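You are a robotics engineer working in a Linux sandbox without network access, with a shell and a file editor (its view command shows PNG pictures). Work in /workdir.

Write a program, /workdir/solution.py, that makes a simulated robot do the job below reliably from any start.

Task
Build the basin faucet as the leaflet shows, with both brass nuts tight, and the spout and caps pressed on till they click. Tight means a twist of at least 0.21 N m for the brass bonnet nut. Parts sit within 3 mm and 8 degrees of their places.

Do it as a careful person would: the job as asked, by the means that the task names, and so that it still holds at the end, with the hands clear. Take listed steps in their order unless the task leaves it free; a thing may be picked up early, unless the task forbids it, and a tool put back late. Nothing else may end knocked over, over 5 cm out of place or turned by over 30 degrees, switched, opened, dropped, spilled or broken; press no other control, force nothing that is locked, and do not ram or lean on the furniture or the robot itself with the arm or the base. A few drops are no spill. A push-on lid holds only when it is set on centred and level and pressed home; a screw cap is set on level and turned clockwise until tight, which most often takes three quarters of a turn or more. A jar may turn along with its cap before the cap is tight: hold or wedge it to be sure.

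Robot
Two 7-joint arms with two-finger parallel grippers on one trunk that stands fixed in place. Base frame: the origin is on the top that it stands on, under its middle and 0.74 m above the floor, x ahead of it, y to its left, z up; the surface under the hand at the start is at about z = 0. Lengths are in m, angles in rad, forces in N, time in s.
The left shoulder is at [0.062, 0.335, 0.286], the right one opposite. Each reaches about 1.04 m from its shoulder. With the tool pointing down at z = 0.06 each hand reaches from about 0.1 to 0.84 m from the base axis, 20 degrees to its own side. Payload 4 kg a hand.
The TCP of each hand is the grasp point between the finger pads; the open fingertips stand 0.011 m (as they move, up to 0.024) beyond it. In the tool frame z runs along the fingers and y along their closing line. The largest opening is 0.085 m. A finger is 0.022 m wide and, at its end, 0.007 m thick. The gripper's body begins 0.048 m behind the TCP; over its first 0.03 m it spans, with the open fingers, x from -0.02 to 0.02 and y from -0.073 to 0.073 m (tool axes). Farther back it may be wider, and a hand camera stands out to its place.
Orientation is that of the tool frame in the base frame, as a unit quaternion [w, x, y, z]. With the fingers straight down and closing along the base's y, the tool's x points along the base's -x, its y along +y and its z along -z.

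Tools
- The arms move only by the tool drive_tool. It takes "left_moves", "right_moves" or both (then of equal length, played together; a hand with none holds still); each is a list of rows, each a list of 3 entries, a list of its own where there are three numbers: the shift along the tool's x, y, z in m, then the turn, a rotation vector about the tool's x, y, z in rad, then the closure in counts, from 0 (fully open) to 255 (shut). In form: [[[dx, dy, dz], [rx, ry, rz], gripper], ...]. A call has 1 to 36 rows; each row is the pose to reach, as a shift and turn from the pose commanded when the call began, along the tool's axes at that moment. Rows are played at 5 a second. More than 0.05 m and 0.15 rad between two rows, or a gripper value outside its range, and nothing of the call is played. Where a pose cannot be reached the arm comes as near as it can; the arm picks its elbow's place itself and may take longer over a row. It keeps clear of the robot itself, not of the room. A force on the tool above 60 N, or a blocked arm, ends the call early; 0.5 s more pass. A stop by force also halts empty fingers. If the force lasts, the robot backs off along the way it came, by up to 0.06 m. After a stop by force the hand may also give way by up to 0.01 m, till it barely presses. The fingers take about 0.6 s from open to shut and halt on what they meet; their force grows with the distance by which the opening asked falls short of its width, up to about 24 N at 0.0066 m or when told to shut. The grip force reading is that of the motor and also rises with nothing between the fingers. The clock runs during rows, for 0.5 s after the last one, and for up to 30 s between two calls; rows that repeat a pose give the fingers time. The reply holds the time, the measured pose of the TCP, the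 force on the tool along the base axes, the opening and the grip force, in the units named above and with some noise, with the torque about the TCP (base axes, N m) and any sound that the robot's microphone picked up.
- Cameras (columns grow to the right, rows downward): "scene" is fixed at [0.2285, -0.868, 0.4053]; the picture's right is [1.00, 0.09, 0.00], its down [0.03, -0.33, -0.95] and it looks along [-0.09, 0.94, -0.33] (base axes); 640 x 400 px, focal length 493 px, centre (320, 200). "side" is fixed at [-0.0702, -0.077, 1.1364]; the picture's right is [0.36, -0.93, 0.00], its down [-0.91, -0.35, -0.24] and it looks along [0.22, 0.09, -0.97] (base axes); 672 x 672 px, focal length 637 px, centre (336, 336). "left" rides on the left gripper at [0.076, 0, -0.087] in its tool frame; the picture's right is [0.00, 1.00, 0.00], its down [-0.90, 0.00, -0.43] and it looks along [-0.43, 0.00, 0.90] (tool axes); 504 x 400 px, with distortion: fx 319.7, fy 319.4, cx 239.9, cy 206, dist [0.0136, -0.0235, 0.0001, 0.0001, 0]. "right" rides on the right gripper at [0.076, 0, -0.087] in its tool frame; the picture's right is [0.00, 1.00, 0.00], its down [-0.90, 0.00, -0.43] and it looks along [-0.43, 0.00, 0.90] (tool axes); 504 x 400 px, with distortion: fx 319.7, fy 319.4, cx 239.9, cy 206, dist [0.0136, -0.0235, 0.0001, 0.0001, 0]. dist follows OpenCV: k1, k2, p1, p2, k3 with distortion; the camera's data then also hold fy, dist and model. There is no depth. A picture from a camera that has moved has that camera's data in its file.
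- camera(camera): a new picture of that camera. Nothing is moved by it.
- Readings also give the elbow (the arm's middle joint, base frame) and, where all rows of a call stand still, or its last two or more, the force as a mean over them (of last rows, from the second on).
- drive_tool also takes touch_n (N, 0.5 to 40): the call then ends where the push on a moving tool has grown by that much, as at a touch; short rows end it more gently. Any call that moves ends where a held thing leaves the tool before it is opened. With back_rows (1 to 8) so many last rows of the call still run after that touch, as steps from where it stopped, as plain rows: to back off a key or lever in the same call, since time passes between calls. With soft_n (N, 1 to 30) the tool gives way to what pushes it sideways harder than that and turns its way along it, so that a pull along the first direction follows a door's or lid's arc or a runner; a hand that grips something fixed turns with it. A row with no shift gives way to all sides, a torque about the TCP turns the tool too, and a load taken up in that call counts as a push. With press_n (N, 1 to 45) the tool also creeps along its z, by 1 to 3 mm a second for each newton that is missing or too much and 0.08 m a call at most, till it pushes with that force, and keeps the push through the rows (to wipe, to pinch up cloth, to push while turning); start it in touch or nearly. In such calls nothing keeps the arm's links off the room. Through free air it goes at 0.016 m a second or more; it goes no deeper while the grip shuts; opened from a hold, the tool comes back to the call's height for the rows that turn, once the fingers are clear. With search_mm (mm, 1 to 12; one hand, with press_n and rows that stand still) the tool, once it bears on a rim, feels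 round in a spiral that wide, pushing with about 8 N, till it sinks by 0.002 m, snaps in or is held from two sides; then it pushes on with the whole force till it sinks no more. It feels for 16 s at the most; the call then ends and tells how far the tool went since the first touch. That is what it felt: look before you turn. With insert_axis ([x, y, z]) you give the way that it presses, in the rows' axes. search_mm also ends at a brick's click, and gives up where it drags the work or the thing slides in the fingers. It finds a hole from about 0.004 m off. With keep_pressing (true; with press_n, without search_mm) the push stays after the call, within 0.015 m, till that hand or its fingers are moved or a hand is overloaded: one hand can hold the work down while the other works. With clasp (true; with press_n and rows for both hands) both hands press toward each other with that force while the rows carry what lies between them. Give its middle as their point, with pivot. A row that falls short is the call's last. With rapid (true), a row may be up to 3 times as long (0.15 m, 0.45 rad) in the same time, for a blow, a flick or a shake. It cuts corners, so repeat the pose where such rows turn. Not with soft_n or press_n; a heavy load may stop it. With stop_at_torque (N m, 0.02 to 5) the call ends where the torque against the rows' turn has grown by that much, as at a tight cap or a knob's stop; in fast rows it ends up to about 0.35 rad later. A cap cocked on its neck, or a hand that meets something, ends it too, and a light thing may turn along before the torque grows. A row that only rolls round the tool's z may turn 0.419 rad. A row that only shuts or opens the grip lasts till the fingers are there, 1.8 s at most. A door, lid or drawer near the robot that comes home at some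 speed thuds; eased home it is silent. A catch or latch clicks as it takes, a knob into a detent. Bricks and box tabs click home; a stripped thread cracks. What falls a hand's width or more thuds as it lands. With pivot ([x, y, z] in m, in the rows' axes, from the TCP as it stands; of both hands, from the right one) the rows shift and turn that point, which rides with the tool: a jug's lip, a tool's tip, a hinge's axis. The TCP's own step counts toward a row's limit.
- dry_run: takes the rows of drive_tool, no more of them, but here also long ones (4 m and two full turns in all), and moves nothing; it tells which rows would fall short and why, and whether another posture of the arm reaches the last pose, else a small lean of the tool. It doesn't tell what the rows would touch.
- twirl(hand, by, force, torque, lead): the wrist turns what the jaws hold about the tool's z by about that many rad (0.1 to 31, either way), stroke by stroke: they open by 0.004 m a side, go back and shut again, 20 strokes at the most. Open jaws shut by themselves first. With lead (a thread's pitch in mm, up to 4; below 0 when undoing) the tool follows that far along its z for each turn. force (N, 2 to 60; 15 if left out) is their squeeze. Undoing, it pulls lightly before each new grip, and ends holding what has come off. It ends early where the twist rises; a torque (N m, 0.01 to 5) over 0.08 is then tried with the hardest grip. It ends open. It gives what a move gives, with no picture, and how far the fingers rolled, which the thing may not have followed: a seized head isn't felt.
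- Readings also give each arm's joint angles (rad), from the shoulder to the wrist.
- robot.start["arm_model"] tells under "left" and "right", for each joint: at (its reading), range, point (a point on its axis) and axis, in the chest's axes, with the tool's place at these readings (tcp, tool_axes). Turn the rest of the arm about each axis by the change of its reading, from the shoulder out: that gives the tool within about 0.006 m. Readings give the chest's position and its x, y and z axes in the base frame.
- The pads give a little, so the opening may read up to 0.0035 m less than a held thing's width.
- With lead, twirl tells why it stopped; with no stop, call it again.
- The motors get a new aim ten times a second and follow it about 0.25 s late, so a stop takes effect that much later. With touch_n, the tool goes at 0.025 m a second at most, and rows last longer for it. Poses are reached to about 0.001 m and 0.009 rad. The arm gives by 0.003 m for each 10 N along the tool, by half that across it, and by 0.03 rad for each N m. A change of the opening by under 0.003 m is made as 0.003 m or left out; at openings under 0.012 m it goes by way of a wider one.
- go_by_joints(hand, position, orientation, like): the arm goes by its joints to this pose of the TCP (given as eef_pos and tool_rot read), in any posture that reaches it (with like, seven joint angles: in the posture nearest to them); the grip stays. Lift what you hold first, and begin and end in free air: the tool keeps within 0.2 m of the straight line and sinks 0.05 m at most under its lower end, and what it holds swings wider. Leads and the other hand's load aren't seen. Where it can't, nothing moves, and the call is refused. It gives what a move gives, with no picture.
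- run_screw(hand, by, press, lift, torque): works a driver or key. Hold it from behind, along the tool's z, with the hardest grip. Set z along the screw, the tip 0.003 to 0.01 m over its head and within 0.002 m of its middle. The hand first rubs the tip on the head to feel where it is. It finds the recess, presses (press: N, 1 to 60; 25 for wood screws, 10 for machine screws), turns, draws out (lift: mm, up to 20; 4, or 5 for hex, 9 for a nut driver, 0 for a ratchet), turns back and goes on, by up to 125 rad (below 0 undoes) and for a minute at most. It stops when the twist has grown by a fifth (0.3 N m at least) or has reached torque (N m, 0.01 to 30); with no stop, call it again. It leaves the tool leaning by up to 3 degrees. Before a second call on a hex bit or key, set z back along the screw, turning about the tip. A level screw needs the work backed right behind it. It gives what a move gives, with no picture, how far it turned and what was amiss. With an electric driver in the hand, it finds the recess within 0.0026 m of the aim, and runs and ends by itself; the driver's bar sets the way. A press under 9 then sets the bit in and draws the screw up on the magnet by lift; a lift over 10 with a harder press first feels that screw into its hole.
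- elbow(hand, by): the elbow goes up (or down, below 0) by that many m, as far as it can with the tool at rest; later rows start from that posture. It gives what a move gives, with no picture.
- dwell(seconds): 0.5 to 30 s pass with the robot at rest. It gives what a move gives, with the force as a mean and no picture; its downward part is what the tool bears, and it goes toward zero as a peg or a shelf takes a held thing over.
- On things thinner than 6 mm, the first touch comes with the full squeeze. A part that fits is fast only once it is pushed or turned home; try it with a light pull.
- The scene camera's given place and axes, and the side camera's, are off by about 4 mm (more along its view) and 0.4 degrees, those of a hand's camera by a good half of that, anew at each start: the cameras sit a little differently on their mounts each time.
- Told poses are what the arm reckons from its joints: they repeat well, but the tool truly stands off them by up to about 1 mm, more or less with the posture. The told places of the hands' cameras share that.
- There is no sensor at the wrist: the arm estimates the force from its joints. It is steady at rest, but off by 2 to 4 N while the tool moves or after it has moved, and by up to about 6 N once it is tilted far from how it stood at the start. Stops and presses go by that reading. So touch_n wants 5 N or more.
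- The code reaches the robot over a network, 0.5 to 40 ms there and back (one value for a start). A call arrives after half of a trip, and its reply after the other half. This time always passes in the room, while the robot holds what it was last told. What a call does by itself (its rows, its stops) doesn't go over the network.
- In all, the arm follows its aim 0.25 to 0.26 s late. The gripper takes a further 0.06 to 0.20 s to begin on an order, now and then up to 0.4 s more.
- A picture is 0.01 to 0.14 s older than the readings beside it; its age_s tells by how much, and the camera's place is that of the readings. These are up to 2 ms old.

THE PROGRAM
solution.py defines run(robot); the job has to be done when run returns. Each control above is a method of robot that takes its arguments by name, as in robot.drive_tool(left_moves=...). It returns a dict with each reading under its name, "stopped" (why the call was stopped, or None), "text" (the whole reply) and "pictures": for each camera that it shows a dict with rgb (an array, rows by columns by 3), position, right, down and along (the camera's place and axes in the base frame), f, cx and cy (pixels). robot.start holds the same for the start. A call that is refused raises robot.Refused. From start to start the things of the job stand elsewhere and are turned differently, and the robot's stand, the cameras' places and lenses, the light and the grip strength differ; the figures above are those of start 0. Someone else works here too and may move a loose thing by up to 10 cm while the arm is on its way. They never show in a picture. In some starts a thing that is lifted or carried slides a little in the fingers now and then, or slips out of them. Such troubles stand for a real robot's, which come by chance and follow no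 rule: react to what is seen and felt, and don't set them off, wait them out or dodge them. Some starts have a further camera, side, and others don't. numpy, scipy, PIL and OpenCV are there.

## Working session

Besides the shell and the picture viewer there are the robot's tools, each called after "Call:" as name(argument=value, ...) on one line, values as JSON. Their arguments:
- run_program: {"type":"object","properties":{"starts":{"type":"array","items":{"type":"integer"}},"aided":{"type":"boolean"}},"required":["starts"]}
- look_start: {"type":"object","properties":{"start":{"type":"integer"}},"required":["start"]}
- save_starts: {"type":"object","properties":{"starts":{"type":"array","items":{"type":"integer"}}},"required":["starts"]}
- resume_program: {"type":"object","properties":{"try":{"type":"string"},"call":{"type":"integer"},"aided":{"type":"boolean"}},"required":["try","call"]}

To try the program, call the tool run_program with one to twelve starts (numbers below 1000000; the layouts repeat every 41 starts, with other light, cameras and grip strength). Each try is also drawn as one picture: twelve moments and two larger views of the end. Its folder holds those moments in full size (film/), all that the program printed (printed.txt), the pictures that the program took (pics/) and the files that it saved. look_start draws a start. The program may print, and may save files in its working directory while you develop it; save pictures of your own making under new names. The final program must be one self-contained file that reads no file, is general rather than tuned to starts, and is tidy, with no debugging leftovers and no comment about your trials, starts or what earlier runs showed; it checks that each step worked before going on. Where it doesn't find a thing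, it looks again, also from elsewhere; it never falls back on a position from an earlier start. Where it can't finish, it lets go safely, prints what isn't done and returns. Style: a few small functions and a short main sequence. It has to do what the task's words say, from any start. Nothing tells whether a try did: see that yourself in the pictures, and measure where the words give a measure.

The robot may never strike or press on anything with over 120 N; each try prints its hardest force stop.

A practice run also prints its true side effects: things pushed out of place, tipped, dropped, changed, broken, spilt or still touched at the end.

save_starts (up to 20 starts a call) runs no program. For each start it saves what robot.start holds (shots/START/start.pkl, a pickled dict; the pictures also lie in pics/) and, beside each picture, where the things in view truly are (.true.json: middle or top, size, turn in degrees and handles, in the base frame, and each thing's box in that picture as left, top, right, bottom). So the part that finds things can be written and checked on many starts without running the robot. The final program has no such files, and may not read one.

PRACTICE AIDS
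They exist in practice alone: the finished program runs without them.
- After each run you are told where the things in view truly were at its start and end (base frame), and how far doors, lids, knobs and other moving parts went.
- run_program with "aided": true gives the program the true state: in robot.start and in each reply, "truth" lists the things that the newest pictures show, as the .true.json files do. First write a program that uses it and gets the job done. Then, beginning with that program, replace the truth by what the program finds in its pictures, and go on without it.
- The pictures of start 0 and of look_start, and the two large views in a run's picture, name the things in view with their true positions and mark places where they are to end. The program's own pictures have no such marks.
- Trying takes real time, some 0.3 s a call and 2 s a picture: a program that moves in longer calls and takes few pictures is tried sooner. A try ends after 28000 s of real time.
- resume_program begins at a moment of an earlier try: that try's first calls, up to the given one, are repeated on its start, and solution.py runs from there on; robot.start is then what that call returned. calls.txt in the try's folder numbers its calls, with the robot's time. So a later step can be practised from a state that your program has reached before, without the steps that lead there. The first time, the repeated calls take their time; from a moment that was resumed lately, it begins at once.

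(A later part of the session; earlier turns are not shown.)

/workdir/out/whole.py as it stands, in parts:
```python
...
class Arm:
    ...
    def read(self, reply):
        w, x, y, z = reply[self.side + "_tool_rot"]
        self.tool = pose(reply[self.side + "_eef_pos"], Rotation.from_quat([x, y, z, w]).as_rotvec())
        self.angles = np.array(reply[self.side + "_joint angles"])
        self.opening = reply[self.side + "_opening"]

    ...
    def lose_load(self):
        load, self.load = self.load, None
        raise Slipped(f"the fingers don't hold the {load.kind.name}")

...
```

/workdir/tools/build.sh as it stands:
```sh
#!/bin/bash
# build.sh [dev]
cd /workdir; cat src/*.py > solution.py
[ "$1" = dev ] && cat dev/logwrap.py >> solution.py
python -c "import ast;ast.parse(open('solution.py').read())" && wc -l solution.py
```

```bash
cd /workdir; grep -l "swung round" runs/*/log.txt runs/*/printed.txt 2>/dev/null | tr '\n' ' '; echo; for r in 024 025 026 027 028 029 030 031 032; do echo -n "$r: "; cat runs/${r}_*/printed.txt 2>/dev/null | grep -o "don't hold the [a-z ]*\|swung" | sed "s/don't hold the //" | sort | uniq -c | tr '\n' ',' | sed 's/  */ /g'; echo; done
```

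```text
runs/032_start221/log.txt runs/032_start221/printed.txt 
024: 
025: 
026:  1 blue cap, 1 bushing, 4 cover, 1 handle, 1 nut, 1 red cartridge, 1 seat, 1 spout,
027: 
028:  1 blue cap, 2 collar, 1 cover, 3 handle, 1 nut, 1 red cap, 2 seat,
029:  1 blue cartridge, 1 bushing, 1 collar, 2 cover, 1 nut, 1 rod, 3 seat,
030:  1 blue cartridge, 1 collar, 6 cover, 3 handle, 1 red cap, 2 seat,
031: 
032:  2 cover, 1 handle, 5 nut, 1 seat, 2 spout, 2 swung,
```

```bash
cd /workdir; cat tools/replay.py | head -40; tools/build.sh; python tools/lint.py | grep -v "unused local"; awk 'length>120' solution.py | wc -l
```

```text
"""replay.py RUNDIR: plays the recorded replies to solution.py and tells where its calls first differ"""
import sys,pickle,glob,os,json,numpy as np
from PIL import Image
sys.path.insert(0,'/workdir'); import solution
d=sys.argv[1]; D=pickle.load(open(d+'/views.pkl','rb'))
files=sorted((f for f in glob.glob(d+'/pics/*.png') if not os.path.basename(f).startswith('000_')),key=lambda f:int(os.path.basename(f).split('_')[0]))
class Refused(Exception): pass
def flat(x):
    if isinstance(x,dict): return [y for k in sorted(x) for y in flat(x[k])]
    if isinstance(x,(list,tuple,np.ndarray)): return [y for v in x for y in flat(v)]
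    return [] if isinstance(x,str) else [float(x)]
class R:
    Refused=Refused
    def __init__(s):
        s.start=dict(D['start']); s.start['pictures']={}; s.i=0; s.p=0
        for side,m in D['told'].items():
            T=solution.pose(s.start[side+'_eef_pos'],solution.Rotation.from_quat(np.roll(s.start[side+'_tool_rot'],-1)).as_rotvec())@m
            s.start['pictures'][side]=dict(position=T[:3,3],right=T[:3,0],down=T[:3,1],along=T[:3,2])
    def __getattr__(s,name):
        def call(**k):
            n,k0,r=D['calls'][s.i]; s.i+=1
            a,b=(flat({x:y[-1] if x.endswith('_moves') else y for x,y in q.items()}) for q in (k,k0))
            if n!=name or len(a)!=len(b) or (a and np.abs(np.subtract(a,b)).max()>2e-4):
                print('DIFFERS at',s.i,'of',len(D['calls']),name,n,len(a),len(b),len(a)==len(b) and np.abs(np.subtract(a,b)).max()); sys.exit()
            if isinstance(r,str): raise Refused(r)
            if name=='camera':
                r=dict(r,pictures={c:dict(p,rgb=np.array(Image.open(files[s.p]).convert('RGB'))) for c,p in r['pictures'].items()}); s.p+=1
            return r
        return call
r=R(); solution.run(r); print('same to the end',r.i,len(D['calls']))
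1794 solution.py
unused global run
stored only set()
longest functions [(26, 'likely_poses'), (24, '__init__'), (23, 'travel'), (23, '__init__'), (22, 'carve'), (20, 'grips_of'), (20, 'fit'), (20, 'feel_load')]
0
```

```bash
cd /workdir; export OMP_NUM_THREADS=1; (timeout 560 python tools/replay.py runs/032_start221 > /tmp/a.txt 2>&1 &); timeout 560 python tools/replay.py runs/032_start226 2>&1 | tail; sleep 5; tail /tmp/a.txt
```

```text
trouble: the blue cartridge isn't in its place
trouble: no blue cartridge is seen
trouble: the fingers don't hold the nut
trouble: the fingers don't hold the cover
DIFFERS at 866 of 1423 go_by_joints go_by_joints 14 14 0.6176457636935315
```

```bash
cd /workdir; cat /tmp/a.txt; pgrep -fa replay.py; cat src/*.py | cmp - solution.py && echo "solution.py is the clean build"; ls runs | tail -3
```

```text
solution.py is the clean build
032_start240
032_start244
032_start245
```

Call:
run_program(starts=[221,226,301,305,309,313,317,321,325,329,333,337], aided=false)

```text
start 221: the program ran to its end; ended at 2382 s after 1297 calls; force stops 0; side effects: none; picture: runs/033_start221/film.png
truly, at the start (base frame, m): rubber seat middle [0.403, -0.129, 0.004], turned 13.0 degrees; red valve cartridge middle [0.364, 0.24, 0.031], turned 103.0 degrees; chrome valve cover middle [0.311, 0.097, 0.021], turned 95.0 degrees; cross handle middle [0.53, -0.449, 0.01], turned -35.0 degrees; rubber seat middle [0.215, -0.152, 0.004], turned -150.0 degrees; blue valve cartridge middle [0.385, 0.062, 0.031], turned 39.0 degrees; chrome valve cover middle [0.099, 0.158, 0.021], turned -121.0 degrees; cross handle middle [0.224, -0.64, 0.01], turned 163.0 degrees; nylon bushing middle [0.422, -0.054, 0.005], turned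 -1.0 degrees; chrome spout collar middle [0.306, -0.335, 0.007], turned -67.0 degrees; drain lift rod middle [0.493, 0.123, 0.062], turned -90.0 degrees; brass bonnet nut middle [0.226, 0.308, 0.009], turned -86.0 degrees; red index cap middle [0.154, -0.555, 0.007], turned 123.0 degrees; brass bonnet nut middle [0.213, -0.058, 0.009], turned -1.0 degrees; blue index cap middle [0.47, -0.301, 0.007], turned 96.0 degrees; chrome spout middle [0.381, -0.29, 0.016], turned 13.0 degrees
truly, at the end (base frame, m): rubber seat middle [0.305, -0.06, 0.034], turned 18.0 degrees; red valve cartridge middle [0.305, -0.06, 0.069], turned -91.0 degrees; chrome valve cover middle [0.305, -0.22, 0.051], turned -75.0 degrees; cross handle middle [0.305, -0.06, 0.082], turned 0.0 degrees; rubber seat middle [0.305, -0.219, 0.034], turned -132.0 degrees; blue valve cartridge middle [0.305, -0.22, 0.069], turned 89.0 degrees; chrome valve cover middle [0.305, -0.059, 0.051], turned -13.0 degrees; cross handle middle [0.305, -0.22, 0.082], turned -90.0 degrees; nylon bushing middle [0.305, -0.14, 0.035], turned 14.0 degrees; chrome spout collar middle [0.305, -0.14, 0.037], turned -98.0 degrees; drain lift rod middle [0.345, -0.139, 0.087], turned -150.0 degrees; brass bonnet nut middle [0.305, -0.06, 0.055], turned -165.0 degrees; red index cap middle [0.305, -0.06, 0.099], turned -101.0 degrees; brass bonnet nut middle [0.305, -0.22, 0.055], turned -33.0 degrees; blue index cap middle [0.305, -0.22, 0.099], turned 111.0 degrees; chrome spout middle [0.254, -0.139, 0.089], turned -91.0 degrees
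trouble: the fingers don't hold the cover
trouble: the fingers don't hold the cover
trouble: the fingers don't hold the cover
trouble: the spout has swung round in the fingers

start 226: the program ran to its end; ended at 1132 s after 602 calls; force stops 0; side effects: none; picture: runs/033_start226/film.png
truly, at the start (base frame, m): rubber seat middle [0.312, 0.355, 0.004], turned 100.0 degrees; red valve cartridge middle [0.438, 0.169, 0.031], turned 130.0 degrees; chrome valve cover middle [0.555, 0.494, 0.021], turned 84.0 degrees; cross handle middle [0.539, -0.275, 0.01], turned -8.0 degrees; rubber seat middle [0.167, 0.454, 0.004], turned 161.0 degrees; blue valve cartridge middle [0.476, 0.102, 0.031], turned 119.0 degrees; chrome valve cover middle [0.377, 0.467, 0.021], turned 49.0 degrees; cross handle middle [0.261, -0.338, 0.01], turned -179.0 degrees; nylon bushing middle [0.411, -0.045, 0.005], turned 82.0 degrees; chrome spout collar middle [0.304, -0.43, 0.007], turned 37.0 degrees; drain lift rod middle [0.371, 0.242, 0.062], turned -98.0 degrees; brass bonnet nut middle [0.598, 0.287, 0.009], turned 136.0 degrees; red index cap middle [0.274, -0.127, 0.007], turned 28.0 degrees; brass bonnet nut middle [0.23, 0.352, 0.009], turned 83.0 degrees; blue index cap middle [0.225, -0.111, 0.007], turned 24.0 degrees; chrome spout middle [0.234, -0.45, 0.013], turned -93.0 degrees
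truly, at the end (base frame, m): rubber seat middle [0.305, -0.02, 0.034], turned 34.0 degrees; red valve cartridge middle [0.36, 0.199, 0.01], turned 100.0 degrees; chrome valve cover middle [0.555, 0.494, 0.021], turned 84.0 degrees; cross handle middle [0.539, -0.275, 0.01], turned -8.0 degrees; rubber seat middle [0.305, 0.139, 0.034], turned 18.0 degrees; blue valve cartridge middle [0.476, 0.102, 0.031], turned 119.0 degrees; chrome valve cover middle [0.377, 0.467, 0.021], turned 49.0 degrees; cross handle middle [0.261, -0.338, 0.01], turned -179.0 degrees; nylon bushing middle [0.411, -0.045, 0.005], turned 82.0 degrees; chrome spout collar middle [0.304, -0.43, 0.007], turned 37.0 degrees; drain lift rod middle [0.371, 0.242, 0.062], turned -98.0 degrees; brass bonnet nut middle [0.598, 0.287, 0.009], turned 136.0 degrees; red index cap middle [0.274, -0.127, 0.007], turned 28.0 degrees; brass bonnet nut middle [0.23, 0.352, 0.009], turned 83.0 degrees; blue index cap middle [0.225, -0.111, 0.007], turned 24.0 degrees; chrome spout middle [0.234, -0.45, 0.013], turned -93.0 degrees
trouble: the fingers don't hold the red cartridge
trouble: the red cartridge can't be reached
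trouble: the red cartridge can't be reached
trouble: the red cartridge can't be reached
trouble: the red cartridge can't be reached
trouble: the red cartridge can't be reached
not done: red cartridge, blue cartridge, nut, nut, cover, cover, bushing, collar, spout, handle, handle, red cap, blue cap, rod

start 301: the program ran to its end; ended at 1796 s after 993 calls; force stops 0; side effects: none; picture: runs/033_start301/film.png
truly, at the start (base frame, m): rubber seat middle [0.606, -0.074, 0.004], turned -130.0 degrees; red valve cartridge middle [0.544, 0.273, 0.031], turned 23.0 degrees; chrome valve cover middle [0.759, 0.021, 0.021], turned -180.0 degrees; cross handle middle [0.137, 0.181, 0.01], turned -139.0 degrees; rubber seat middle [0.739, 0.151, 0.004], turned 62.0 degrees; blue valve cartridge middle [0.662, 0.105, 0.01], turned -39.0 degrees; chrome valve cover middle [0.995, 0.167, 0.021], turned 95.0 degrees; cross handle middle [0.03, -0.148, 0.01], turned 71.0 degrees; nylon bushing middle [0.399, -0.103, 0.005], turned 123.0 degrees; chrome spout collar middle [0.342, -0.055, 0.007], turned 86.0 degrees; drain lift rod middle [0.776, -0.122, 0.062], turned -161.0 degrees; brass bonnet nut middle [0.627, 0.283, 0.009], turned -161.0 degrees; red index cap middle [0.347, 0.247, 0.007], turned 21.0 degrees; brass bonnet nut middle [0.911, 0.127, 0.009], turned -56.0 degrees; blue index cap middle [0.463, -0.127, 0.007], turned -99.0 degrees; chrome spout middle [0.383, 0.27, 0.013], turned 155.0 degrees
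truly, at the end (base frame, m): rubber seat middle [0.59, 0.045, 0.034], turned -110.0 degrees; red valve cartridge middle [0.59, 0.045, 0.069], turned -2.0 degrees; chrome valve cover middle [0.59, 0.045, 0.051], turned 165.0 degrees; cross handle middle [0.59, 0.045, 0.082], turned 180.0 degrees; rubber seat middle [0.43, 0.045, 0.034], turned 26.0 degrees; blue valve cartridge middle [0.43, 0.045, 0.069], turned -2.0 degrees; chrome valve cover middle [0.43, 0.045, 0.051], turned -67.0 degrees; cross handle middle [0.429, 0.045, 0.082], turned -1.0 degrees; nylon bushing middle [0.51, 0.045, 0.035], turned 138.0 degrees; chrome spout collar middle [0.51, 0.045, 0.037], turned 105.0 degrees; drain lift rod middle [0.51, 0.006, 0.087], turned -137.0 degrees; brass bonnet nut middle [0.43, 0.045, 0.055], turned 151.0 degrees; red index cap middle [0.59, 0.045, 0.099], turned 21.0 degrees; brass bonnet nut middle [0.59, 0.045, 0.055], turned -154.0 degrees; blue index cap middle [0.43, 0.045, 0.099], turned -74.0 degrees; chrome spout middle [0.509, 0.096, 0.089], turned -179.0 degrees
trouble: the fingers don't hold the cover

start 305: the program ran to its end; ended at 1692 s after 978 calls; force stops 0; side effects: none; picture: runs/033_start305/film.png
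truly, at the start (base frame, m): rubber seat middle [0.199, 0.339, 0.004], turned 52.0 degrees; red valve cartridge middle [0.36, 0.578, 0.031], turned 71.0 degrees; chrome valve cover middle [0.324, 0.448, 0.021], turned 19.0 degrees; cross handle middle [0.368, -0.318, 0.01], turned -87.0 degrees; rubber seat middle [0.192, 0.184, 0.004], turned 138.0 degrees; blue valve cartridge middle [0.528, 0.501, 0.031], turned -101.0 degrees; chrome valve cover middle [0.269, 0.329, 0.021], turned -112.0 degrees; cross handle middle [0.233, -0.045, 0.01], turned 1.0 degrees; nylon bushing middle [0.138, -0.006, 0.005], turned 66.0 degrees; chrome spout collar middle [0.368, -0.223, 0.007], turned -79.0 degrees; drain lift rod middle [0.438, 0.365, 0.062], turned -95.0 degrees; brass bonnet nut middle [0.303, 0.548, 0.009], turned 20.0 degrees; red index cap middle [0.153, -0.224, 0.007], turned -78.0 degrees; brass bonnet nut middle [0.404, 0.26, 0.009], turned -66.0 degrees; blue index cap middle [0.493, 0.062, 0.007], turned -23.0 degrees; chrome spout middle [0.47, -0.105, 0.013], turned 147.0 degrees
truly, at the end (base frame, m): rubber seat middle [0.305, 0.239, 0.034], turned 102.0 degrees; chrome valve cover middle [0.305, 0.08, 0.051], turned -73.0 degrees; cross handle middle [0.305, 0.24, 0.082], turned 0.0 degrees; rubber seat middle [0.305, 0.08, 0.034], turned 137.0 degrees; chrome valve cover middle [0.305, 0.24, 0.051], turned -97.0 degrees; cross handle middle [0.305, 0.079, 0.082], turned 0.0 degrees; nylon bushing middle [0.305, 0.16, 0.035], turned 20.0 degrees; chrome spout collar middle [0.306, 0.16, 0.037], turned -35.0 degrees; drain lift rod middle [0.343, 0.161, 0.087], turned -120.0 degrees; red index cap middle [0.305, 0.24, 0.099], turned -63.0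 degrees; brass bonnet nut middle [0.305, 0.24, 0.055], turned -106.0 degrees; blue index cap middle [0.305, 0.08, 0.099], turned -24.0 degrees; chrome spout middle [0.254, 0.161, 0.089], turned -91.0 degrees
trouble: the fingers don't hold the seat

start 309: the program ran to its end; ended at 1914 s after 1084 calls; force stops 0; side effects: none; picture: runs/033_start309/film.png
truly, at the start (base frame, m): rubber seat middle [0.428, 0.233, 0.004], turned 75.0 degrees; red valve cartridge middle [0.248, 0.535, 0.031], turned -90.0 degrees; chrome valve cover middle [0.308, 0.568, 0.021], turned 37.0 degrees; cross handle middle [0.261, -0.317, 0.01], turned -104.0 degrees; rubber seat middle [0.367, 0.36, 0.004], turned -67.0 degrees; blue valve cartridge middle [0.471, 0.174, 0.031], turned 77.0 degrees; chrome valve cover middle [0.461, 0.307, 0.021], turned -29.0 degrees; cross handle middle [0.33, -0.048, 0.01], turned -81.0 degrees; nylon bushing middle [0.452, 0.095, 0.005], turned 105.0 degrees; chrome spout collar middle [0.193, 0.032, 0.007], turned -50.0 degrees; drain lift rod middle [0.472, 0.435, 0.062], turned -77.0 degrees; brass bonnet nut middle [0.132, 0.184, 0.009], turned -2.0 degrees; red index cap middle [0.578, -0.041, 0.007], turned 146.0 degrees; brass bonnet nut middle [0.258, 0.433, 0.009], turned -139.0 degrees; blue index cap middle [0.316, -0.161, 0.007], turned -117.0 degrees; chrome spout middle [0.184, -0.15, 0.013], turned -46.0 degrees
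truly, at the end (base frame, m): rubber seat middle [0.305, 0.079, 0.034], turned 46.0 degrees; red valve cartridge middle [0.305, 0.24, 0.069], turned -90.0 degrees; chrome valve cover middle [0.305, 0.08, 0.051], turned -22.0 degrees; cross handle middle [0.305, 0.08, 0.082], turned -91.0 degrees; rubber seat middle [0.305, 0.24, 0.034], turned -82.0 degrees; blue valve cartridge middle [0.305, 0.08, 0.069], turned 89.0 degrees; chrome valve cover middle [0.306, 0.24, 0.051], turned -59.0 degrees; cross handle middle [0.305, 0.24, 0.082], turned 0.0 degrees; nylon bushing middle [0.305, 0.16, 0.035], turned 76.0 degrees; chrome spout collar middle [0.305, 0.16, 0.037], turned -49.0 degrees; drain lift rod middle [0.346, 0.161, 0.087], turned -60.0 degrees; brass bonnet nut middle [0.305, 0.08, 0.055], turned -22.0 degrees; red index cap middle [0.305, 0.24, 0.099], turned -151.0 degrees; brass bonnet nut middle [0.305, 0.24, 0.055], turned 153.0 degrees; blue index cap middle [0.305, 0.08, 0.099], turned -133.0 degrees; chrome spout middle [0.254, 0.161, 0.089], turned -91.0 degrees
trouble: the fingers don't hold the cover
trouble: the fingers don't hold the red cap

start 313: the program ran to its end; ended at 1722 s after 992 calls; force stops 0; side effects: none; picture: runs/033_start313/film.png
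truly, at the start (base frame, m): rubber seat middle [0.283, 0.354, 0.004], turned 9.0 degrees; red valve cartridge middle [0.115, 0.448, 0.031], turned -27.0 degrees; chrome valve cover middle [0.414, 0.244, 0.021], turned -180.0 degrees; cross handle middle [0.422, -0.305, 0.01], turned 177.0 degrees; rubber seat middle [0.346, 0.667, 0.004], turned 40.0 degrees; blue valve cartridge middle [0.444, 0.303, 0.031], turned -85.0 degrees; chrome valve cover middle [0.231, 0.315, 0.021], turned -94.0 degrees; cross handle middle [0.438, 0.068, 0.01], turned 174.0 degrees; nylon bushing middle [0.183, 0.042, 0.005], turned -41.0 degrees; chrome spout collar middle [0.141, -0.185, 0.007], turned 73.0 degrees; drain lift rod middle [0.408, 0.398, 0.062], turned -86.0 degrees; brass bonnet nut middle [0.544, 0.451, 0.009], turned -148.0 degrees; red index cap middle [0.182, 0.13, 0.007], turned 92.0 degrees; brass bonnet nut middle [0.232, 0.215, 0.009], turned 72.0 degrees; blue index cap middle [0.181, -0.014, 0.007], turned 62.0 degrees; chrome spout middle [0.516, -0.208, 0.02], turned -94.0 degrees
truly, at the end (base frame, m): rubber seat middle [0.305, 0.239, 0.034], turned 3.0 degrees; red valve cartridge middle [0.305, 0.24, 0.069], turned -91.0 degrees; chrome valve cover middle [0.305, 0.24, 0.051], turned -180.0 degrees; cross handle middle [0.305, 0.08, 0.082], turned -90.0 degrees; blue valve cartridge middle [0.305, 0.08, 0.069], turned -92.0 degrees; chrome valve cover middle [0.305, 0.08, 0.051], turned -73.0 degrees; cross handle middle [0.306, 0.24, 0.082], turned -91.0 degrees; nylon bushing middle [0.305, 0.16, 0.035], turned -77.0 degrees; chrome spout collar middle [0.306, 0.16, 0.037], turned 84.0 degrees; drain lift rod middle [0.344, 0.16, 0.087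], turned -120.0 degrees; brass bonnet nut middle [0.305, 0.24, 0.055], turned 143.0 degrees; red index cap middle [0.305, 0.24, 0.099], turned 65.0 degrees; brass bonnet nut middle [0.305, 0.08, 0.055], turned 77.0 degrees; blue index cap middle [0.305, 0.08, 0.099], turned 92.0 degrees; chrome spout middle [0.254, 0.161, 0.089], turned -91.0 degrees

start 317: the program ran to its end; ended at 1438 s after 822 calls; force stops 0; side effects: none; picture: runs/033_start317/film.png
truly, at the start (base frame, m): rubber seat middle [0.214, 0.061, 0.004], turned 67.0 degrees; red valve cartridge middle [0.459, 0.426, 0.031], turned -162.0 degrees; chrome valve cover middle [0.251, 0.358, 0.021], turned 99.0 degrees; cross handle middle [0.307, -0.148, 0.01], turned -109.0 degrees; rubber seat middle [0.204, 0.28, 0.004], turned 104.0 degrees; blue valve cartridge middle [0.149, 0.19, 0.031], turned -144.0 degrees; chrome valve cover middle [0.347, 0.454, 0.021], turned 2.0 degrees; cross handle middle [0.156, -0.057, 0.01], turned -137.0 degrees; nylon bushing middle [0.408, 0.091, 0.005], turned -117.0 degrees; chrome spout collar middle [0.408, -0.02, 0.007], turned 174.0 degrees; drain lift rod middle [0.355, 0.26, 0.062], turned -100.0 degrees; brass bonnet nut middle [0.263, 0.483, 0.009], turned 61.0 degrees; red index cap middle [0.321, -0.301, 0.007], turned -58.0 degrees; brass bonnet nut middle [0.159, 0.087, 0.009], turned -53.0 degrees; blue index cap middle [0.396, -0.171, 0.007], turned 166.0 degrees; chrome spout middle [0.385, -0.427, 0.013], turned 169.0 degrees
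truly, at the end (base frame, m): rubber seat middle [0.305, -0.021, 0.034], turned 47.0 degrees; red valve cartridge middle [0.305, 0.14, 0.069], turned -91.0 degrees; chrome valve cover middle [0.305, -0.02, 0.051], turned 114.0 degrees; cross handle middle [0.305, 0.14, 0.082], turned -90.0 degrees; rubber seat middle [0.305, 0.14, 0.034], turned 85.0 degrees; blue valve cartridge middle [0.305, -0.021, 0.069], turned -90.0 degrees; chrome valve cover middle [0.305, 0.14, 0.051], turned -73.0 degrees; cross handle middle [0.305, -0.02, 0.082], turned -90.0 degrees; nylon bushing middle [0.305, 0.06, 0.035], turned -57.0 degrees; chrome spout collar middle [0.305, 0.06, 0.037], turned 174.0 degrees; drain lift rod middle [0.345, 0.062, 0.087], turned -150.0 degrees; brass bonnet nut middle [0.305, 0.14, 0.055], turned -50.0 degrees; red index cap middle [0.305, 0.14, 0.099], turned -13.0 degrees; brass bonnet nut middle [0.305, -0.02, 0.055], turned -104.0 degrees; blue index cap middle [0.305, -0.021, 0.099], turned 152.0 degrees; chrome spout middle [0.254, 0.061, 0.089], turned -91.0 degrees

start 321: the program ran to its end; ended at 2842 s after 1578 calls; force stops 0; side effects: none; picture: runs/033_start321/film.png
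truly, at the start (base frame, m): rubber seat middle [0.191, 0.046, 0.004], turned -141.0 degrees; red valve cartridge middle [0.269, 0.236, 0.031], turned 87.0 degrees; chrome valve cover middle [0.171, 0.178, 0.021], turned -88.0 degrees; cross handle middle [0.311, -0.177, 0.01], turned -118.0 degrees; rubber seat middle [0.178, 0.367, 0.004], turned 145.0 degrees; blue valve cartridge middle [0.534, 0.437, 0.031], turned 21.0 degrees; chrome valve cover middle [0.313, 0.406, 0.021], turned -177.0 degrees; cross handle middle [0.128, -0.087, 0.01], turned -132.0 degrees; nylon bushing middle [0.448, 0.141, 0.005], turned 134.0 degrees; chrome spout collar middle [0.203, -0.33, 0.007], turned -30.0 degrees; drain lift rod middle [0.388, 0.275, 0.062], turned -93.0 degrees; brass bonnet nut middle [0.181, 0.273, 0.009], turned 172.0 degrees; red index cap middle [0.213, -0.093, 0.007], turned -152.0 degrees; brass bonnet nut middle [0.458, 0.043, 0.009], turned 89.0 degrees; blue index cap middle [0.41, -0.012, 0.007], turned -122.0 degrees; chrome spout middle [0.475, -0.122, 0.016], turned -138.0 degrees
truly, at the end (base frame, m): rubber seat middle [0.304, -0.02, 0.034], turned -166.0 degrees; red valve cartridge middle [0.305, 0.14, 0.069], turned 89.0 degrees; chrome valve cover middle [0.305, -0.02, 0.051], turned -105.0 degrees; cross handle middle [0.305, 0.14, 0.082], turned -90.0 degrees; rubber seat middle [0.305, 0.14, 0.034], turned -154.0 degrees; blue valve cartridge middle [0.305, -0.02, 0.069], turned -92.0 degrees; chrome valve cover middle [0.306, 0.14, 0.051], turned 133.0 degrees; cross handle middle [0.305, -0.02, 0.082], turned 90.0 degrees; nylon bushing middle [0.305, 0.06, 0.035], turned 104.0 degrees; chrome spout collar middle [0.305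, 0.06, 0.037], turned -106.0 degrees; drain lift rod middle [0.345, 0.061, 0.087], turned -116.0 degrees; brass bonnet nut middle [0.305, -0.02, 0.055], turned 132.0 degrees; red index cap middle [0.305, 0.14, 0.099], turned -122.0 degrees; brass bonnet nut middle [0.305, 0.14, 0.055], turned 100.0 degrees; blue index cap middle [0.305, -0.02, 0.099], turned -137.0 degrees; chrome spout middle [0.254, 0.061, 0.089], turned -91.0 degrees
trouble: the fingers don't hold the seat
trouble: the spout has swung round in the fingers
trouble: the spout has swung round in the fingers
trouble: the fingers don't hold the handle
trouble: the handle doesn't go on

start 325: the program ran to its end; ended at 1551 s after 876 calls; force stops 0; side effects: none; picture: runs/033_start325/film.png
truly, at the start (base frame, m): rubber seat middle [0.463, 0.411, 0.004], turned -156.0 degrees; red valve cartridge middle [0.277, 0.644, 0.031], turned 115.0 degrees; chrome valve cover middle [0.187, 0.679, 0.021], turned -153.0 degrees; cross handle middle [0.204, -0.125, 0.01], turned 2.0 degrees; rubber seat middle [0.227, 0.482, 0.004], turned -71.0 degrees; blue valve cartridge middle [0.297, 0.579, 0.031], turned -106.0 degrees; chrome valve cover middle [0.174, 0.378, 0.021], turned -37.0 degrees; cross handle middle [0.337, -0.177, 0.01], turned -158.0 degrees; nylon bushing middle [0.585, 0.036, 0.005], turned -22.0 degrees; chrome spout collar middle [0.192, 0.246, 0.007], turned -72.0 degrees; drain lift rod middle [0.399, 0.45, 0.062], turned -79.0 degrees; brass bonnet nut middle [0.077, 0.456, 0.009], turned -4.0 degrees; red index cap middle [0.446, 0.06, 0.007], turned -5.0 degrees; brass bonnet nut middle [0.436, 0.36, 0.009], turned 139.0 degrees; blue index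 cap middle [0.264, -0.027, 0.007], turned -11.0 degrees; chrome spout middle [0.244, 0.088, 0.013], turned 149.0 degrees
truly, at the end (base frame, m): rubber seat middle [0.305, 0.34, 0.034], turned -149.0 degrees; red valve cartridge middle [0.305, 0.339, 0.069], turned 88.0 degrees; chrome valve cover middle [0.305, 0.181, 0.051], turned 43.0 degrees; cross handle middle [0.305, 0.18, 0.082], turned 90.0 degrees; rubber seat middle [0.305, 0.181, 0.034], turned -52.0 degrees; blue valve cartridge middle [0.305, 0.18, 0.069], turned -90.0 degrees; chrome valve cover middle [0.305, 0.339, 0.051], turned -36.0 degrees; cross handle middle [0.305, 0.339, 0.082], turned -90.0 degrees; chrome spout collar middle [0.305, 0.26, 0.037], turned -73.0 degrees; drain lift rod middle [0.344, 0.26, 0.087], turned -120.0 degrees; red index cap middle [0.305, 0.339, 0.099], turned 24.0 degrees; brass bonnet nut middle [0.305, 0.34, 0.055], turned 74.0 degrees; blue index cap middle [0.305, 0.18, 0.099], turned -11.0 degrees; chrome spout middle [0.254, 0.261, 0.089], turned -91.0 degrees

start 329: the program ran to its end; ended at 1594 s after 877 calls; force stops 0; side effects: none; picture: runs/033_start329/film.png
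truly, at the start (base frame, m): rubber seat middle [0.374, 0.432, 0.004], turned 0.0 degrees; red valve cartridge middle [0.384, 0.177, 0.031], turned -156.0 degrees; chrome valve cover middle [0.286, 0.242, 0.021], turned -33.0 degrees; cross handle middle [0.271, -0.19, 0.01], turned 178.0 degrees; rubber seat middle [0.398, 0.131, 0.004], turned 125.0 degrees; blue valve cartridge middle [0.599, 0.231, 0.031], turned -121.0 degrees; chrome valve cover middle [0.106, 0.204, 0.021], turned 115.0 degrees; cross handle middle [0.588, -0.348, 0.01], turned 124.0 degrees; nylon bushing middle [0.147, 0.036, 0.005], turned 151.0 degrees; chrome spout collar middle [0.385, -0.446, 0.007], turned 5.0 degrees; drain lift rod middle [0.423, 0.25, 0.062], turned -90.0 degrees; brass bonnet nut middle [0.414, 0.039, 0.009], turned 64.0 degrees; red index cap middle [0.222, -0.027, 0.007], turned 119.0 degrees; brass bonnet nut middle [0.453, 0.145, 0.009], turned -11.0 degrees; blue index cap middle [0.208, -0.088, 0.007], turned -65.0 degrees; chrome spout middle [0.257, -0.288, 0.013], turned -178.0 degrees
truly, at the end (base frame, m): rubber seat middle [0.305, -0.07, 0.034], turned -73.0 degrees; red valve cartridge middle [0.305, 0.09, 0.069], turned 89.0 degrees; chrome valve cover middle [0.305, 0.09, 0.051], turned -93.0 degrees; cross handle middle [0.305, -0.07, 0.082], turned -180.0 degrees; rubber seat middle [0.305, 0.089, 0.034], turned -165.0 degrees; blue valve cartridge middle [0.305, -0.07, 0.069], turned -91.0 degrees; chrome valve cover middle [0.305, -0.07, 0.051], turned -79.0 degrees; cross handle middle [0.305, 0.09, 0.082], turned -90.0 degrees; nylon bushing middle [0.305, 0.01, 0.035], turned 77.0 degrees; chrome spout collar middle [0.305, 0.01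, 0.037], turned 79.0 degrees; drain lift rod middle [0.343, 0.011, 0.087], turned -75.0 degrees; brass bonnet nut middle [0.305, 0.09, 0.055], turned 29.0 degrees; red index cap middle [0.305, 0.09, 0.099], turned 104.0 degrees; brass bonnet nut middle [0.305, -0.07, 0.055], turned -60.0 degrees; blue index cap middle [0.305, -0.07, 0.099], turned -96.0 degrees; chrome spout middle [0.254, 0.011, 0.089], turned -91.0 degrees

start 333: the program ran to its end; ended at 1662 s after 963 calls; force stops 0; side effects: none; picture: runs/033_start333/film.png
truly, at the start (base frame, m): rubber seat middle [0.428, 0.069, 0.004], turned 161.0 degrees; red valve cartridge middle [0.613, 0.264, 0.031], turned -178.0 degrees; chrome valve cover middle [0.243, 0.472, 0.021], turned 16.0 degrees; cross handle middle [0.363, -0.502, 0.01], turned -136.0 degrees; rubber seat middle [0.214, 0.343, 0.004], turned 95.0 degrees; blue valve cartridge middle [0.393, 0.359, 0.031], turned 141.0 degrees; chrome valve cover middle [0.273, 0.21, 0.021], turned -143.0 degrees; cross handle middle [0.179, -0.401, 0.01], turned -82.0 degrees; nylon bushing middle [0.462, -0.105, 0.005], turned -166.0 degrees; chrome spout collar middle [0.21, 0.064, 0.007], turned 127.0 degrees; drain lift rod middle [0.448, 0.163, 0.062], turned -81.0 degrees; brass bonnet nut middle [0.444, 0.463, 0.009], turned -45.0 degrees; red index cap middle [0.303, -0.254, 0.007], turned -165.0 degrees; brass bonnet nut middle [0.357, 0.218, 0.009], turned 54.0 degrees; blue index cap middle [0.44, -0.057, 0.007], turned -101.0 degrees; chrome spout middle [0.247, -0.194, 0.013], turned -117.0 degrees
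truly, at the end (base frame, m): rubber seat middle [0.304, 0.09, 0.034], turned 165.0 degrees; red valve cartridge middle [0.305, 0.09, 0.069], turned -93.0 degrees; chrome valve cover middle [0.305, 0.091, 0.051], turned -90.0 degrees; cross handle middle [0.305, 0.09, 0.082], turned -1.0 degrees; chrome valve cover middle [0.305, -0.07, 0.051], turned -158.0 degrees; cross handle middle [0.305, -0.07, 0.082], turned -180.0 degrees; nylon bushing middle [0.304, 0.01, 0.035], turned 179.0 degrees; chrome spout collar middle [0.304, 0.01, 0.037], turned 112.0 degrees; drain lift rod middle [0.343, 0.011, 0.087], turned -120.0 degrees; red index cap middle [0.305, 0.09, 0.099], turned -139.0 degrees; blue index cap middle [0.305, -0.07, 0.099], turned -102.0 degrees; chrome spout middle [0.254, 0.011, 0.089], turned -91.0 degrees
trouble: the fingers don't hold the blue cap

start 337: the program ran to its end; ended at 1717 s after 996 calls; force stops 0; side effects: none; picture: runs/033_start337/film.png
truly, at the start (base frame, m): rubber seat middle [0.109, 0.175, 0.004], turned 165.0 degrees; red valve cartridge middle [0.407, 0.136, 0.031], turned -106.0 degrees; chrome valve cover middle [0.253, 0.552, 0.021], turned -112.0 degrees; cross handle middle [0.199, -0.254, 0.01], turned 92.0 degrees; rubber seat middle [0.419, 0.007, 0.004], turned -173.0 degrees; blue valve cartridge middle [0.46, 0.167, 0.031], turned 97.0 degrees; chrome valve cover middle [0.303, 0.46, 0.021], turned 66.0 degrees; cross handle middle [0.302, -0.364, 0.01], turned -78.0 degrees; nylon bushing middle [0.068, -0.237, 0.005], turned -100.0 degrees; chrome spout collar middle [0.405, -0.118, 0.007], turned 148.0 degrees; drain lift rod middle [0.424, 0.321, 0.062], turned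 -91.0 degrees; brass bonnet nut middle [0.186, 0.117, 0.009], turned 133.0 degrees; red index cap middle [0.327, -0.294, 0.007], turned -47.0 degrees; brass bonnet nut middle [0.553, 0.314, 0.009], turned -101.0 degrees; blue index cap middle [0.208, 0.006, 0.007], turned -12.0 degrees; chrome spout middle [0.414, 0.007, 0.013], turned 71.0 degrees
truly, at the end (base frame, m): rubber seat middle [0.305, 0.141, 0.034], turned 161.0 degrees; red valve cartridge middle [0.305, 0.14, 0.069], turned -91.0 degrees; chrome valve cover middle [0.305, -0.02, 0.051], turned 161.0 degrees; cross handle middle [0.305, -0.02, 0.082], turned 90.0 degrees; rubber seat middle [0.305, -0.02, 0.034], turned 26.0 degrees; blue valve cartridge middle [0.305, -0.02, 0.069], turned 88.0 degrees; chrome valve cover middle [0.305, 0.14, 0.051], turned -25.0 degrees; cross handle middle [0.305, 0.14, 0.082], turned 89.0 degrees; nylon bushing middle [0.306, 0.06, 0.035], turned -26.0 degrees; chrome spout collar middle [0.305, 0.06, 0.037], turned 148.0 degrees; drain lift rod middle [0.344, 0.06, 0.087], turned -105.0 degrees; brass bonnet nut middle [0.305, -0.02, 0.055], turned 82.0 degrees; red index cap middle [0.305, 0.14, 0.099], turned -12.0 degrees; brass bonnet nut middle [0.305, 0.14, 0.055], turned 89.0 degrees; blue index cap middle [0.305, -0.02, 0.099], turned 4.0 degrees; chrome spout middle [0.254, 0.061, 0.089], turned -91.0 degrees
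trouble: the fingers don't hold the blue cap
```

```bash
cd /workdir; cp solution.py out/solution_033.py; cp -r src src_v11; ls runs/033_start333; grep -n -i "twirl" runs/033_start333/calls.txt | cut -c1-420 | head -8; grep -c -i "snap" runs/033_start333/calls.txt; sed -n 1,3p runs/033_start333/calls.txt | cut -c1-300; cat tools/ends.py | head -30
```

```text
calls.txt
film
film.png
pics
printed.txt
solution.py
317:317 587.2 s twirl
318:318 611.8 s twirl
319:319 626.8 s twirl
356:356 746.6 s twirl
357:357 775.3 s twirl
358:358 782.8 s twirl
0
1 4.5 s go_by_joints
2 8.8 s go_by_joints
3 17.3 s go_by_joints
import sys,glob,re
for f in sorted(glob.glob(f'/workdir/runs/{sys.argv[1]}_start*/log.txt')):
    t=open(f).read()
    print(f.split('/')[3], 'notches', re.findall(r'in_notches= (\w)',t), 'pinches', len(re.findall(r'knob_aside=',t))-1, 'REFUSED', t.count('REFUSED'), 'redo', t.count(' line_up ')-t.count(' set_on '), 'table', t.count(' set_down '), 'hand', t.count(' hand_over '), 'notshown', len(re.findall(r'shows= v\d+ False',t)), 'cpu max', max(map(float,re.findall(r'cpu ([\d.]+)',t))))
```

View /workdir/runs/033_start333/film.png

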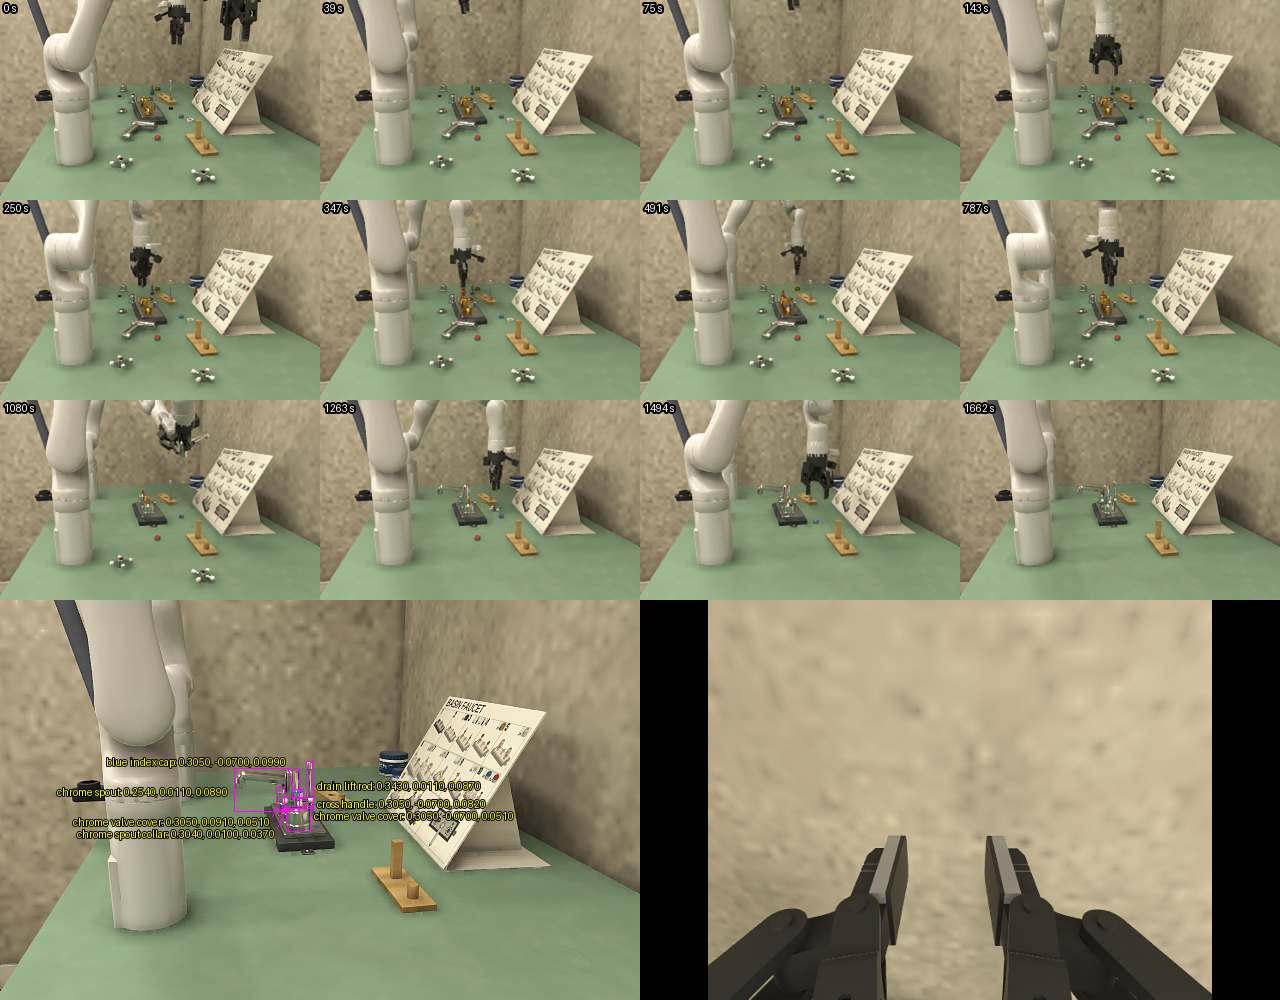

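View /workdir/runs/033_start226/film.png

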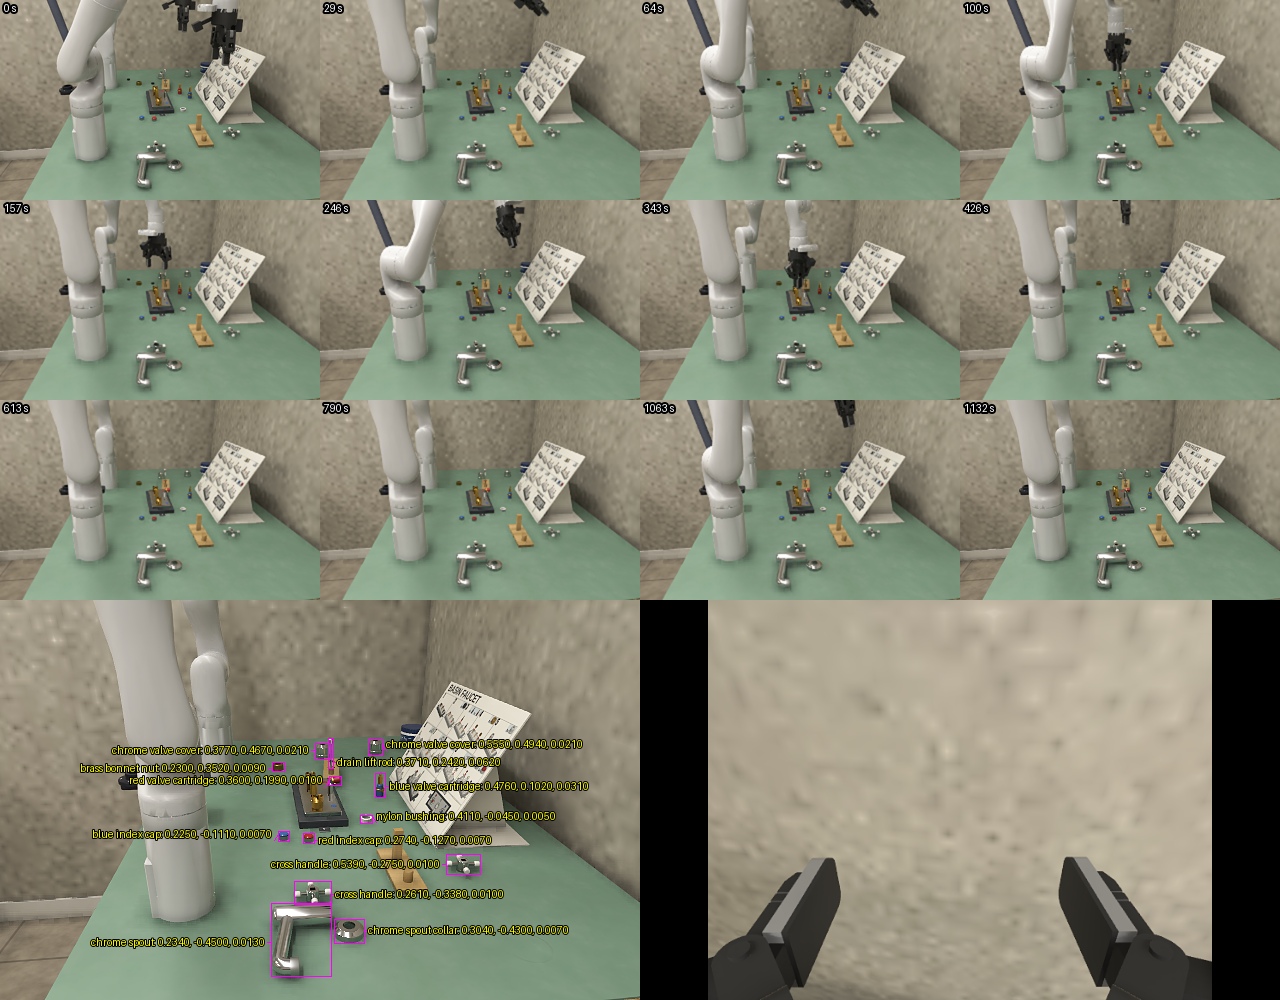

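```bash
cd /workdir; python - <<'E'
import glob,os,re,cv2,numpy as np
def pics(run): return sorted((f for f in glob.glob(f'runs/{run}/pics/*.png') if not os.path.basename(f).startswith('000_')),key=lambda f:int(os.path.basename(f).split('_')[0]))
tiles=[]
for s in (221,301,305,309,313,317,321,325,329,333,337):
    run=f'033_start{s}'; L=[l.split() for l in open(f'runs/{run}/calls.txt')]; tw=[i for i,l in enumerate(L) if l[3]=='twirl']
    groups=np.split(tw,np.flatnonzero(np.diff(tw)>1)+1)
    print(s,'twirl groups',[len(g) for g in groups],'not done' in open(f'runs/{run}/printed.txt').read())
    if s in (305,313,325,333):
        P=pics(run); n=sum(l[3]=='camera' for l in L[:tw[-1]])
        tiles.append([cv2.resize(cv2.imread(P[n+k]),(378,300)) for k in (3,4)])
        cv2.putText(tiles[-1][0],str(s),(5,25),0,.8,(0,255,255),2)
P=pics('033_start226'); print(len(P),[os.path.basename(p) for p in P[-3:]])
cv2.imwrite('out/hidden_033.png',np.vstack([np.hstack(tiles[0]+tiles[1]),np.hstack(tiles[2]+tiles[3])]))
cv2.imwrite('out/stuck_033.png',np.hstack([cv2.imread(P[k]) for k in (-16,-15,-12)]))
E
```

```text
221 twirl groups [3, 3] False
301 twirl groups [3, 3] False
305 twirl groups [3, 3] False
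309 twirl groups [3, 3] False
313 twirl groups [3, 3] False
317 twirl groups [3, 3] False
321 twirl groups [3, 3] False
325 twirl groups [3, 3] False
329 twirl groups [3, 3] False
333 twirl groups [3, 3] False
337 twirl groups [3, 3] False
129 ['636_right.png', '642_left.png', '648_right.png']
```

View /workdir/out/hidden_033.png

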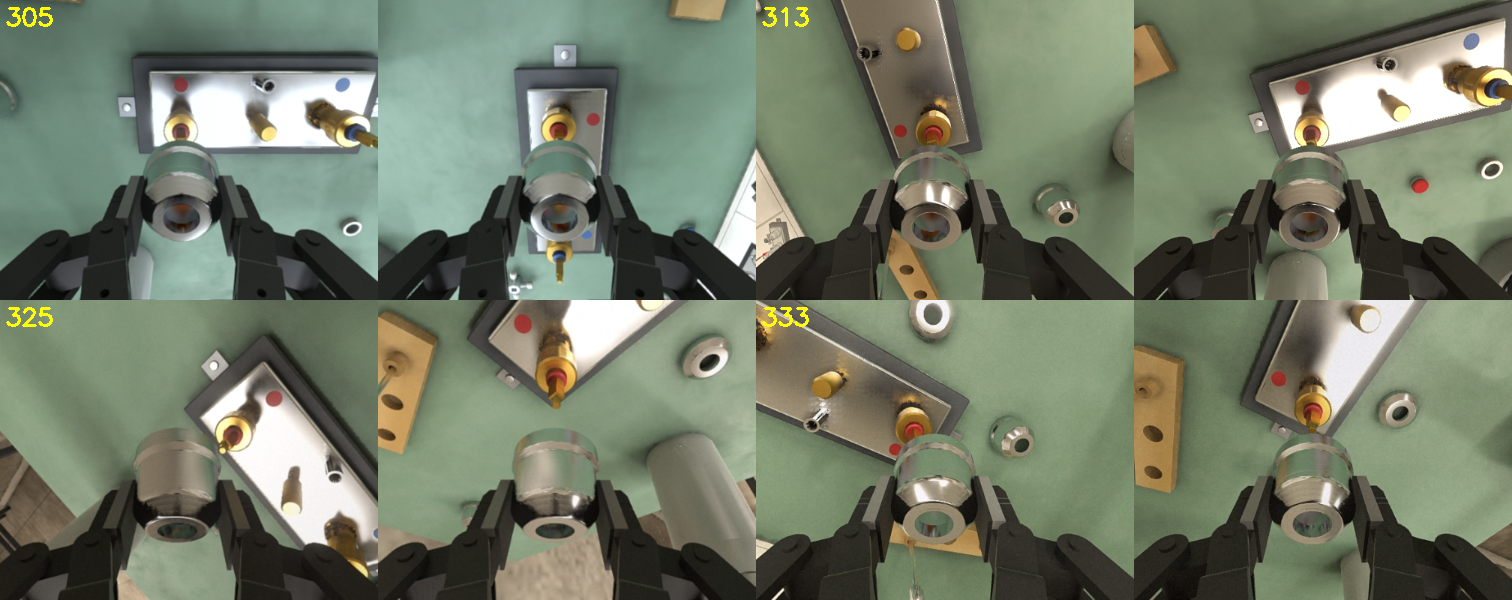

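View /workdir/out/stuck_033.png

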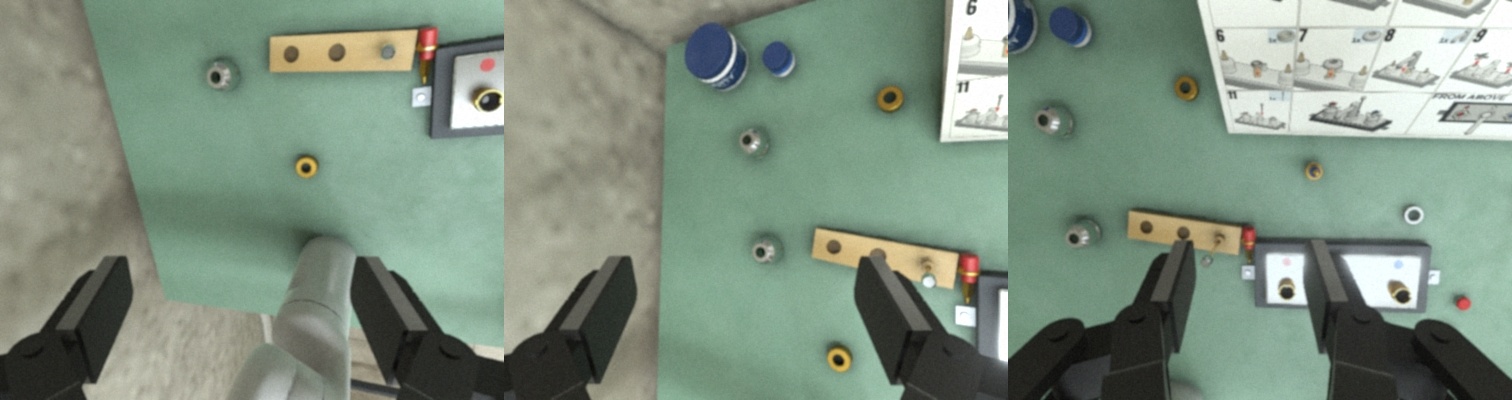

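```bash
cd /workdir; cmp solution.py runs/033_start337/solution.py && echo "same file as in the last run"; grep -n -i "open(\|pickle\|truth\|DEV ONLY\|imwrite\|print(" solution.py; cat runs/033_start*/printed.txt | sed 's/hold the .*/hold a part/' | sort | uniq -c; grep -l "don't hold" runs/033_start*/printed.txt | wc -l
```

```text
same file as in the last run
244:    def wide_open(self):
1787:            print("trouble:", trouble)
1794:        print("not done:", ", ".join(steps_left(bench)))
      1 not done: red cartridge, blue cartridge, nut, nut, cover, cover, bushing, collar, spout, handle, handle, red cap, blue cap, rod
     12 trouble: the fingers don't hold a part
      1 trouble: the handle doesn't go on
      5 trouble: the red cartridge can't be reached
      3 trouble: the spout has swung round in the fingers
8
```

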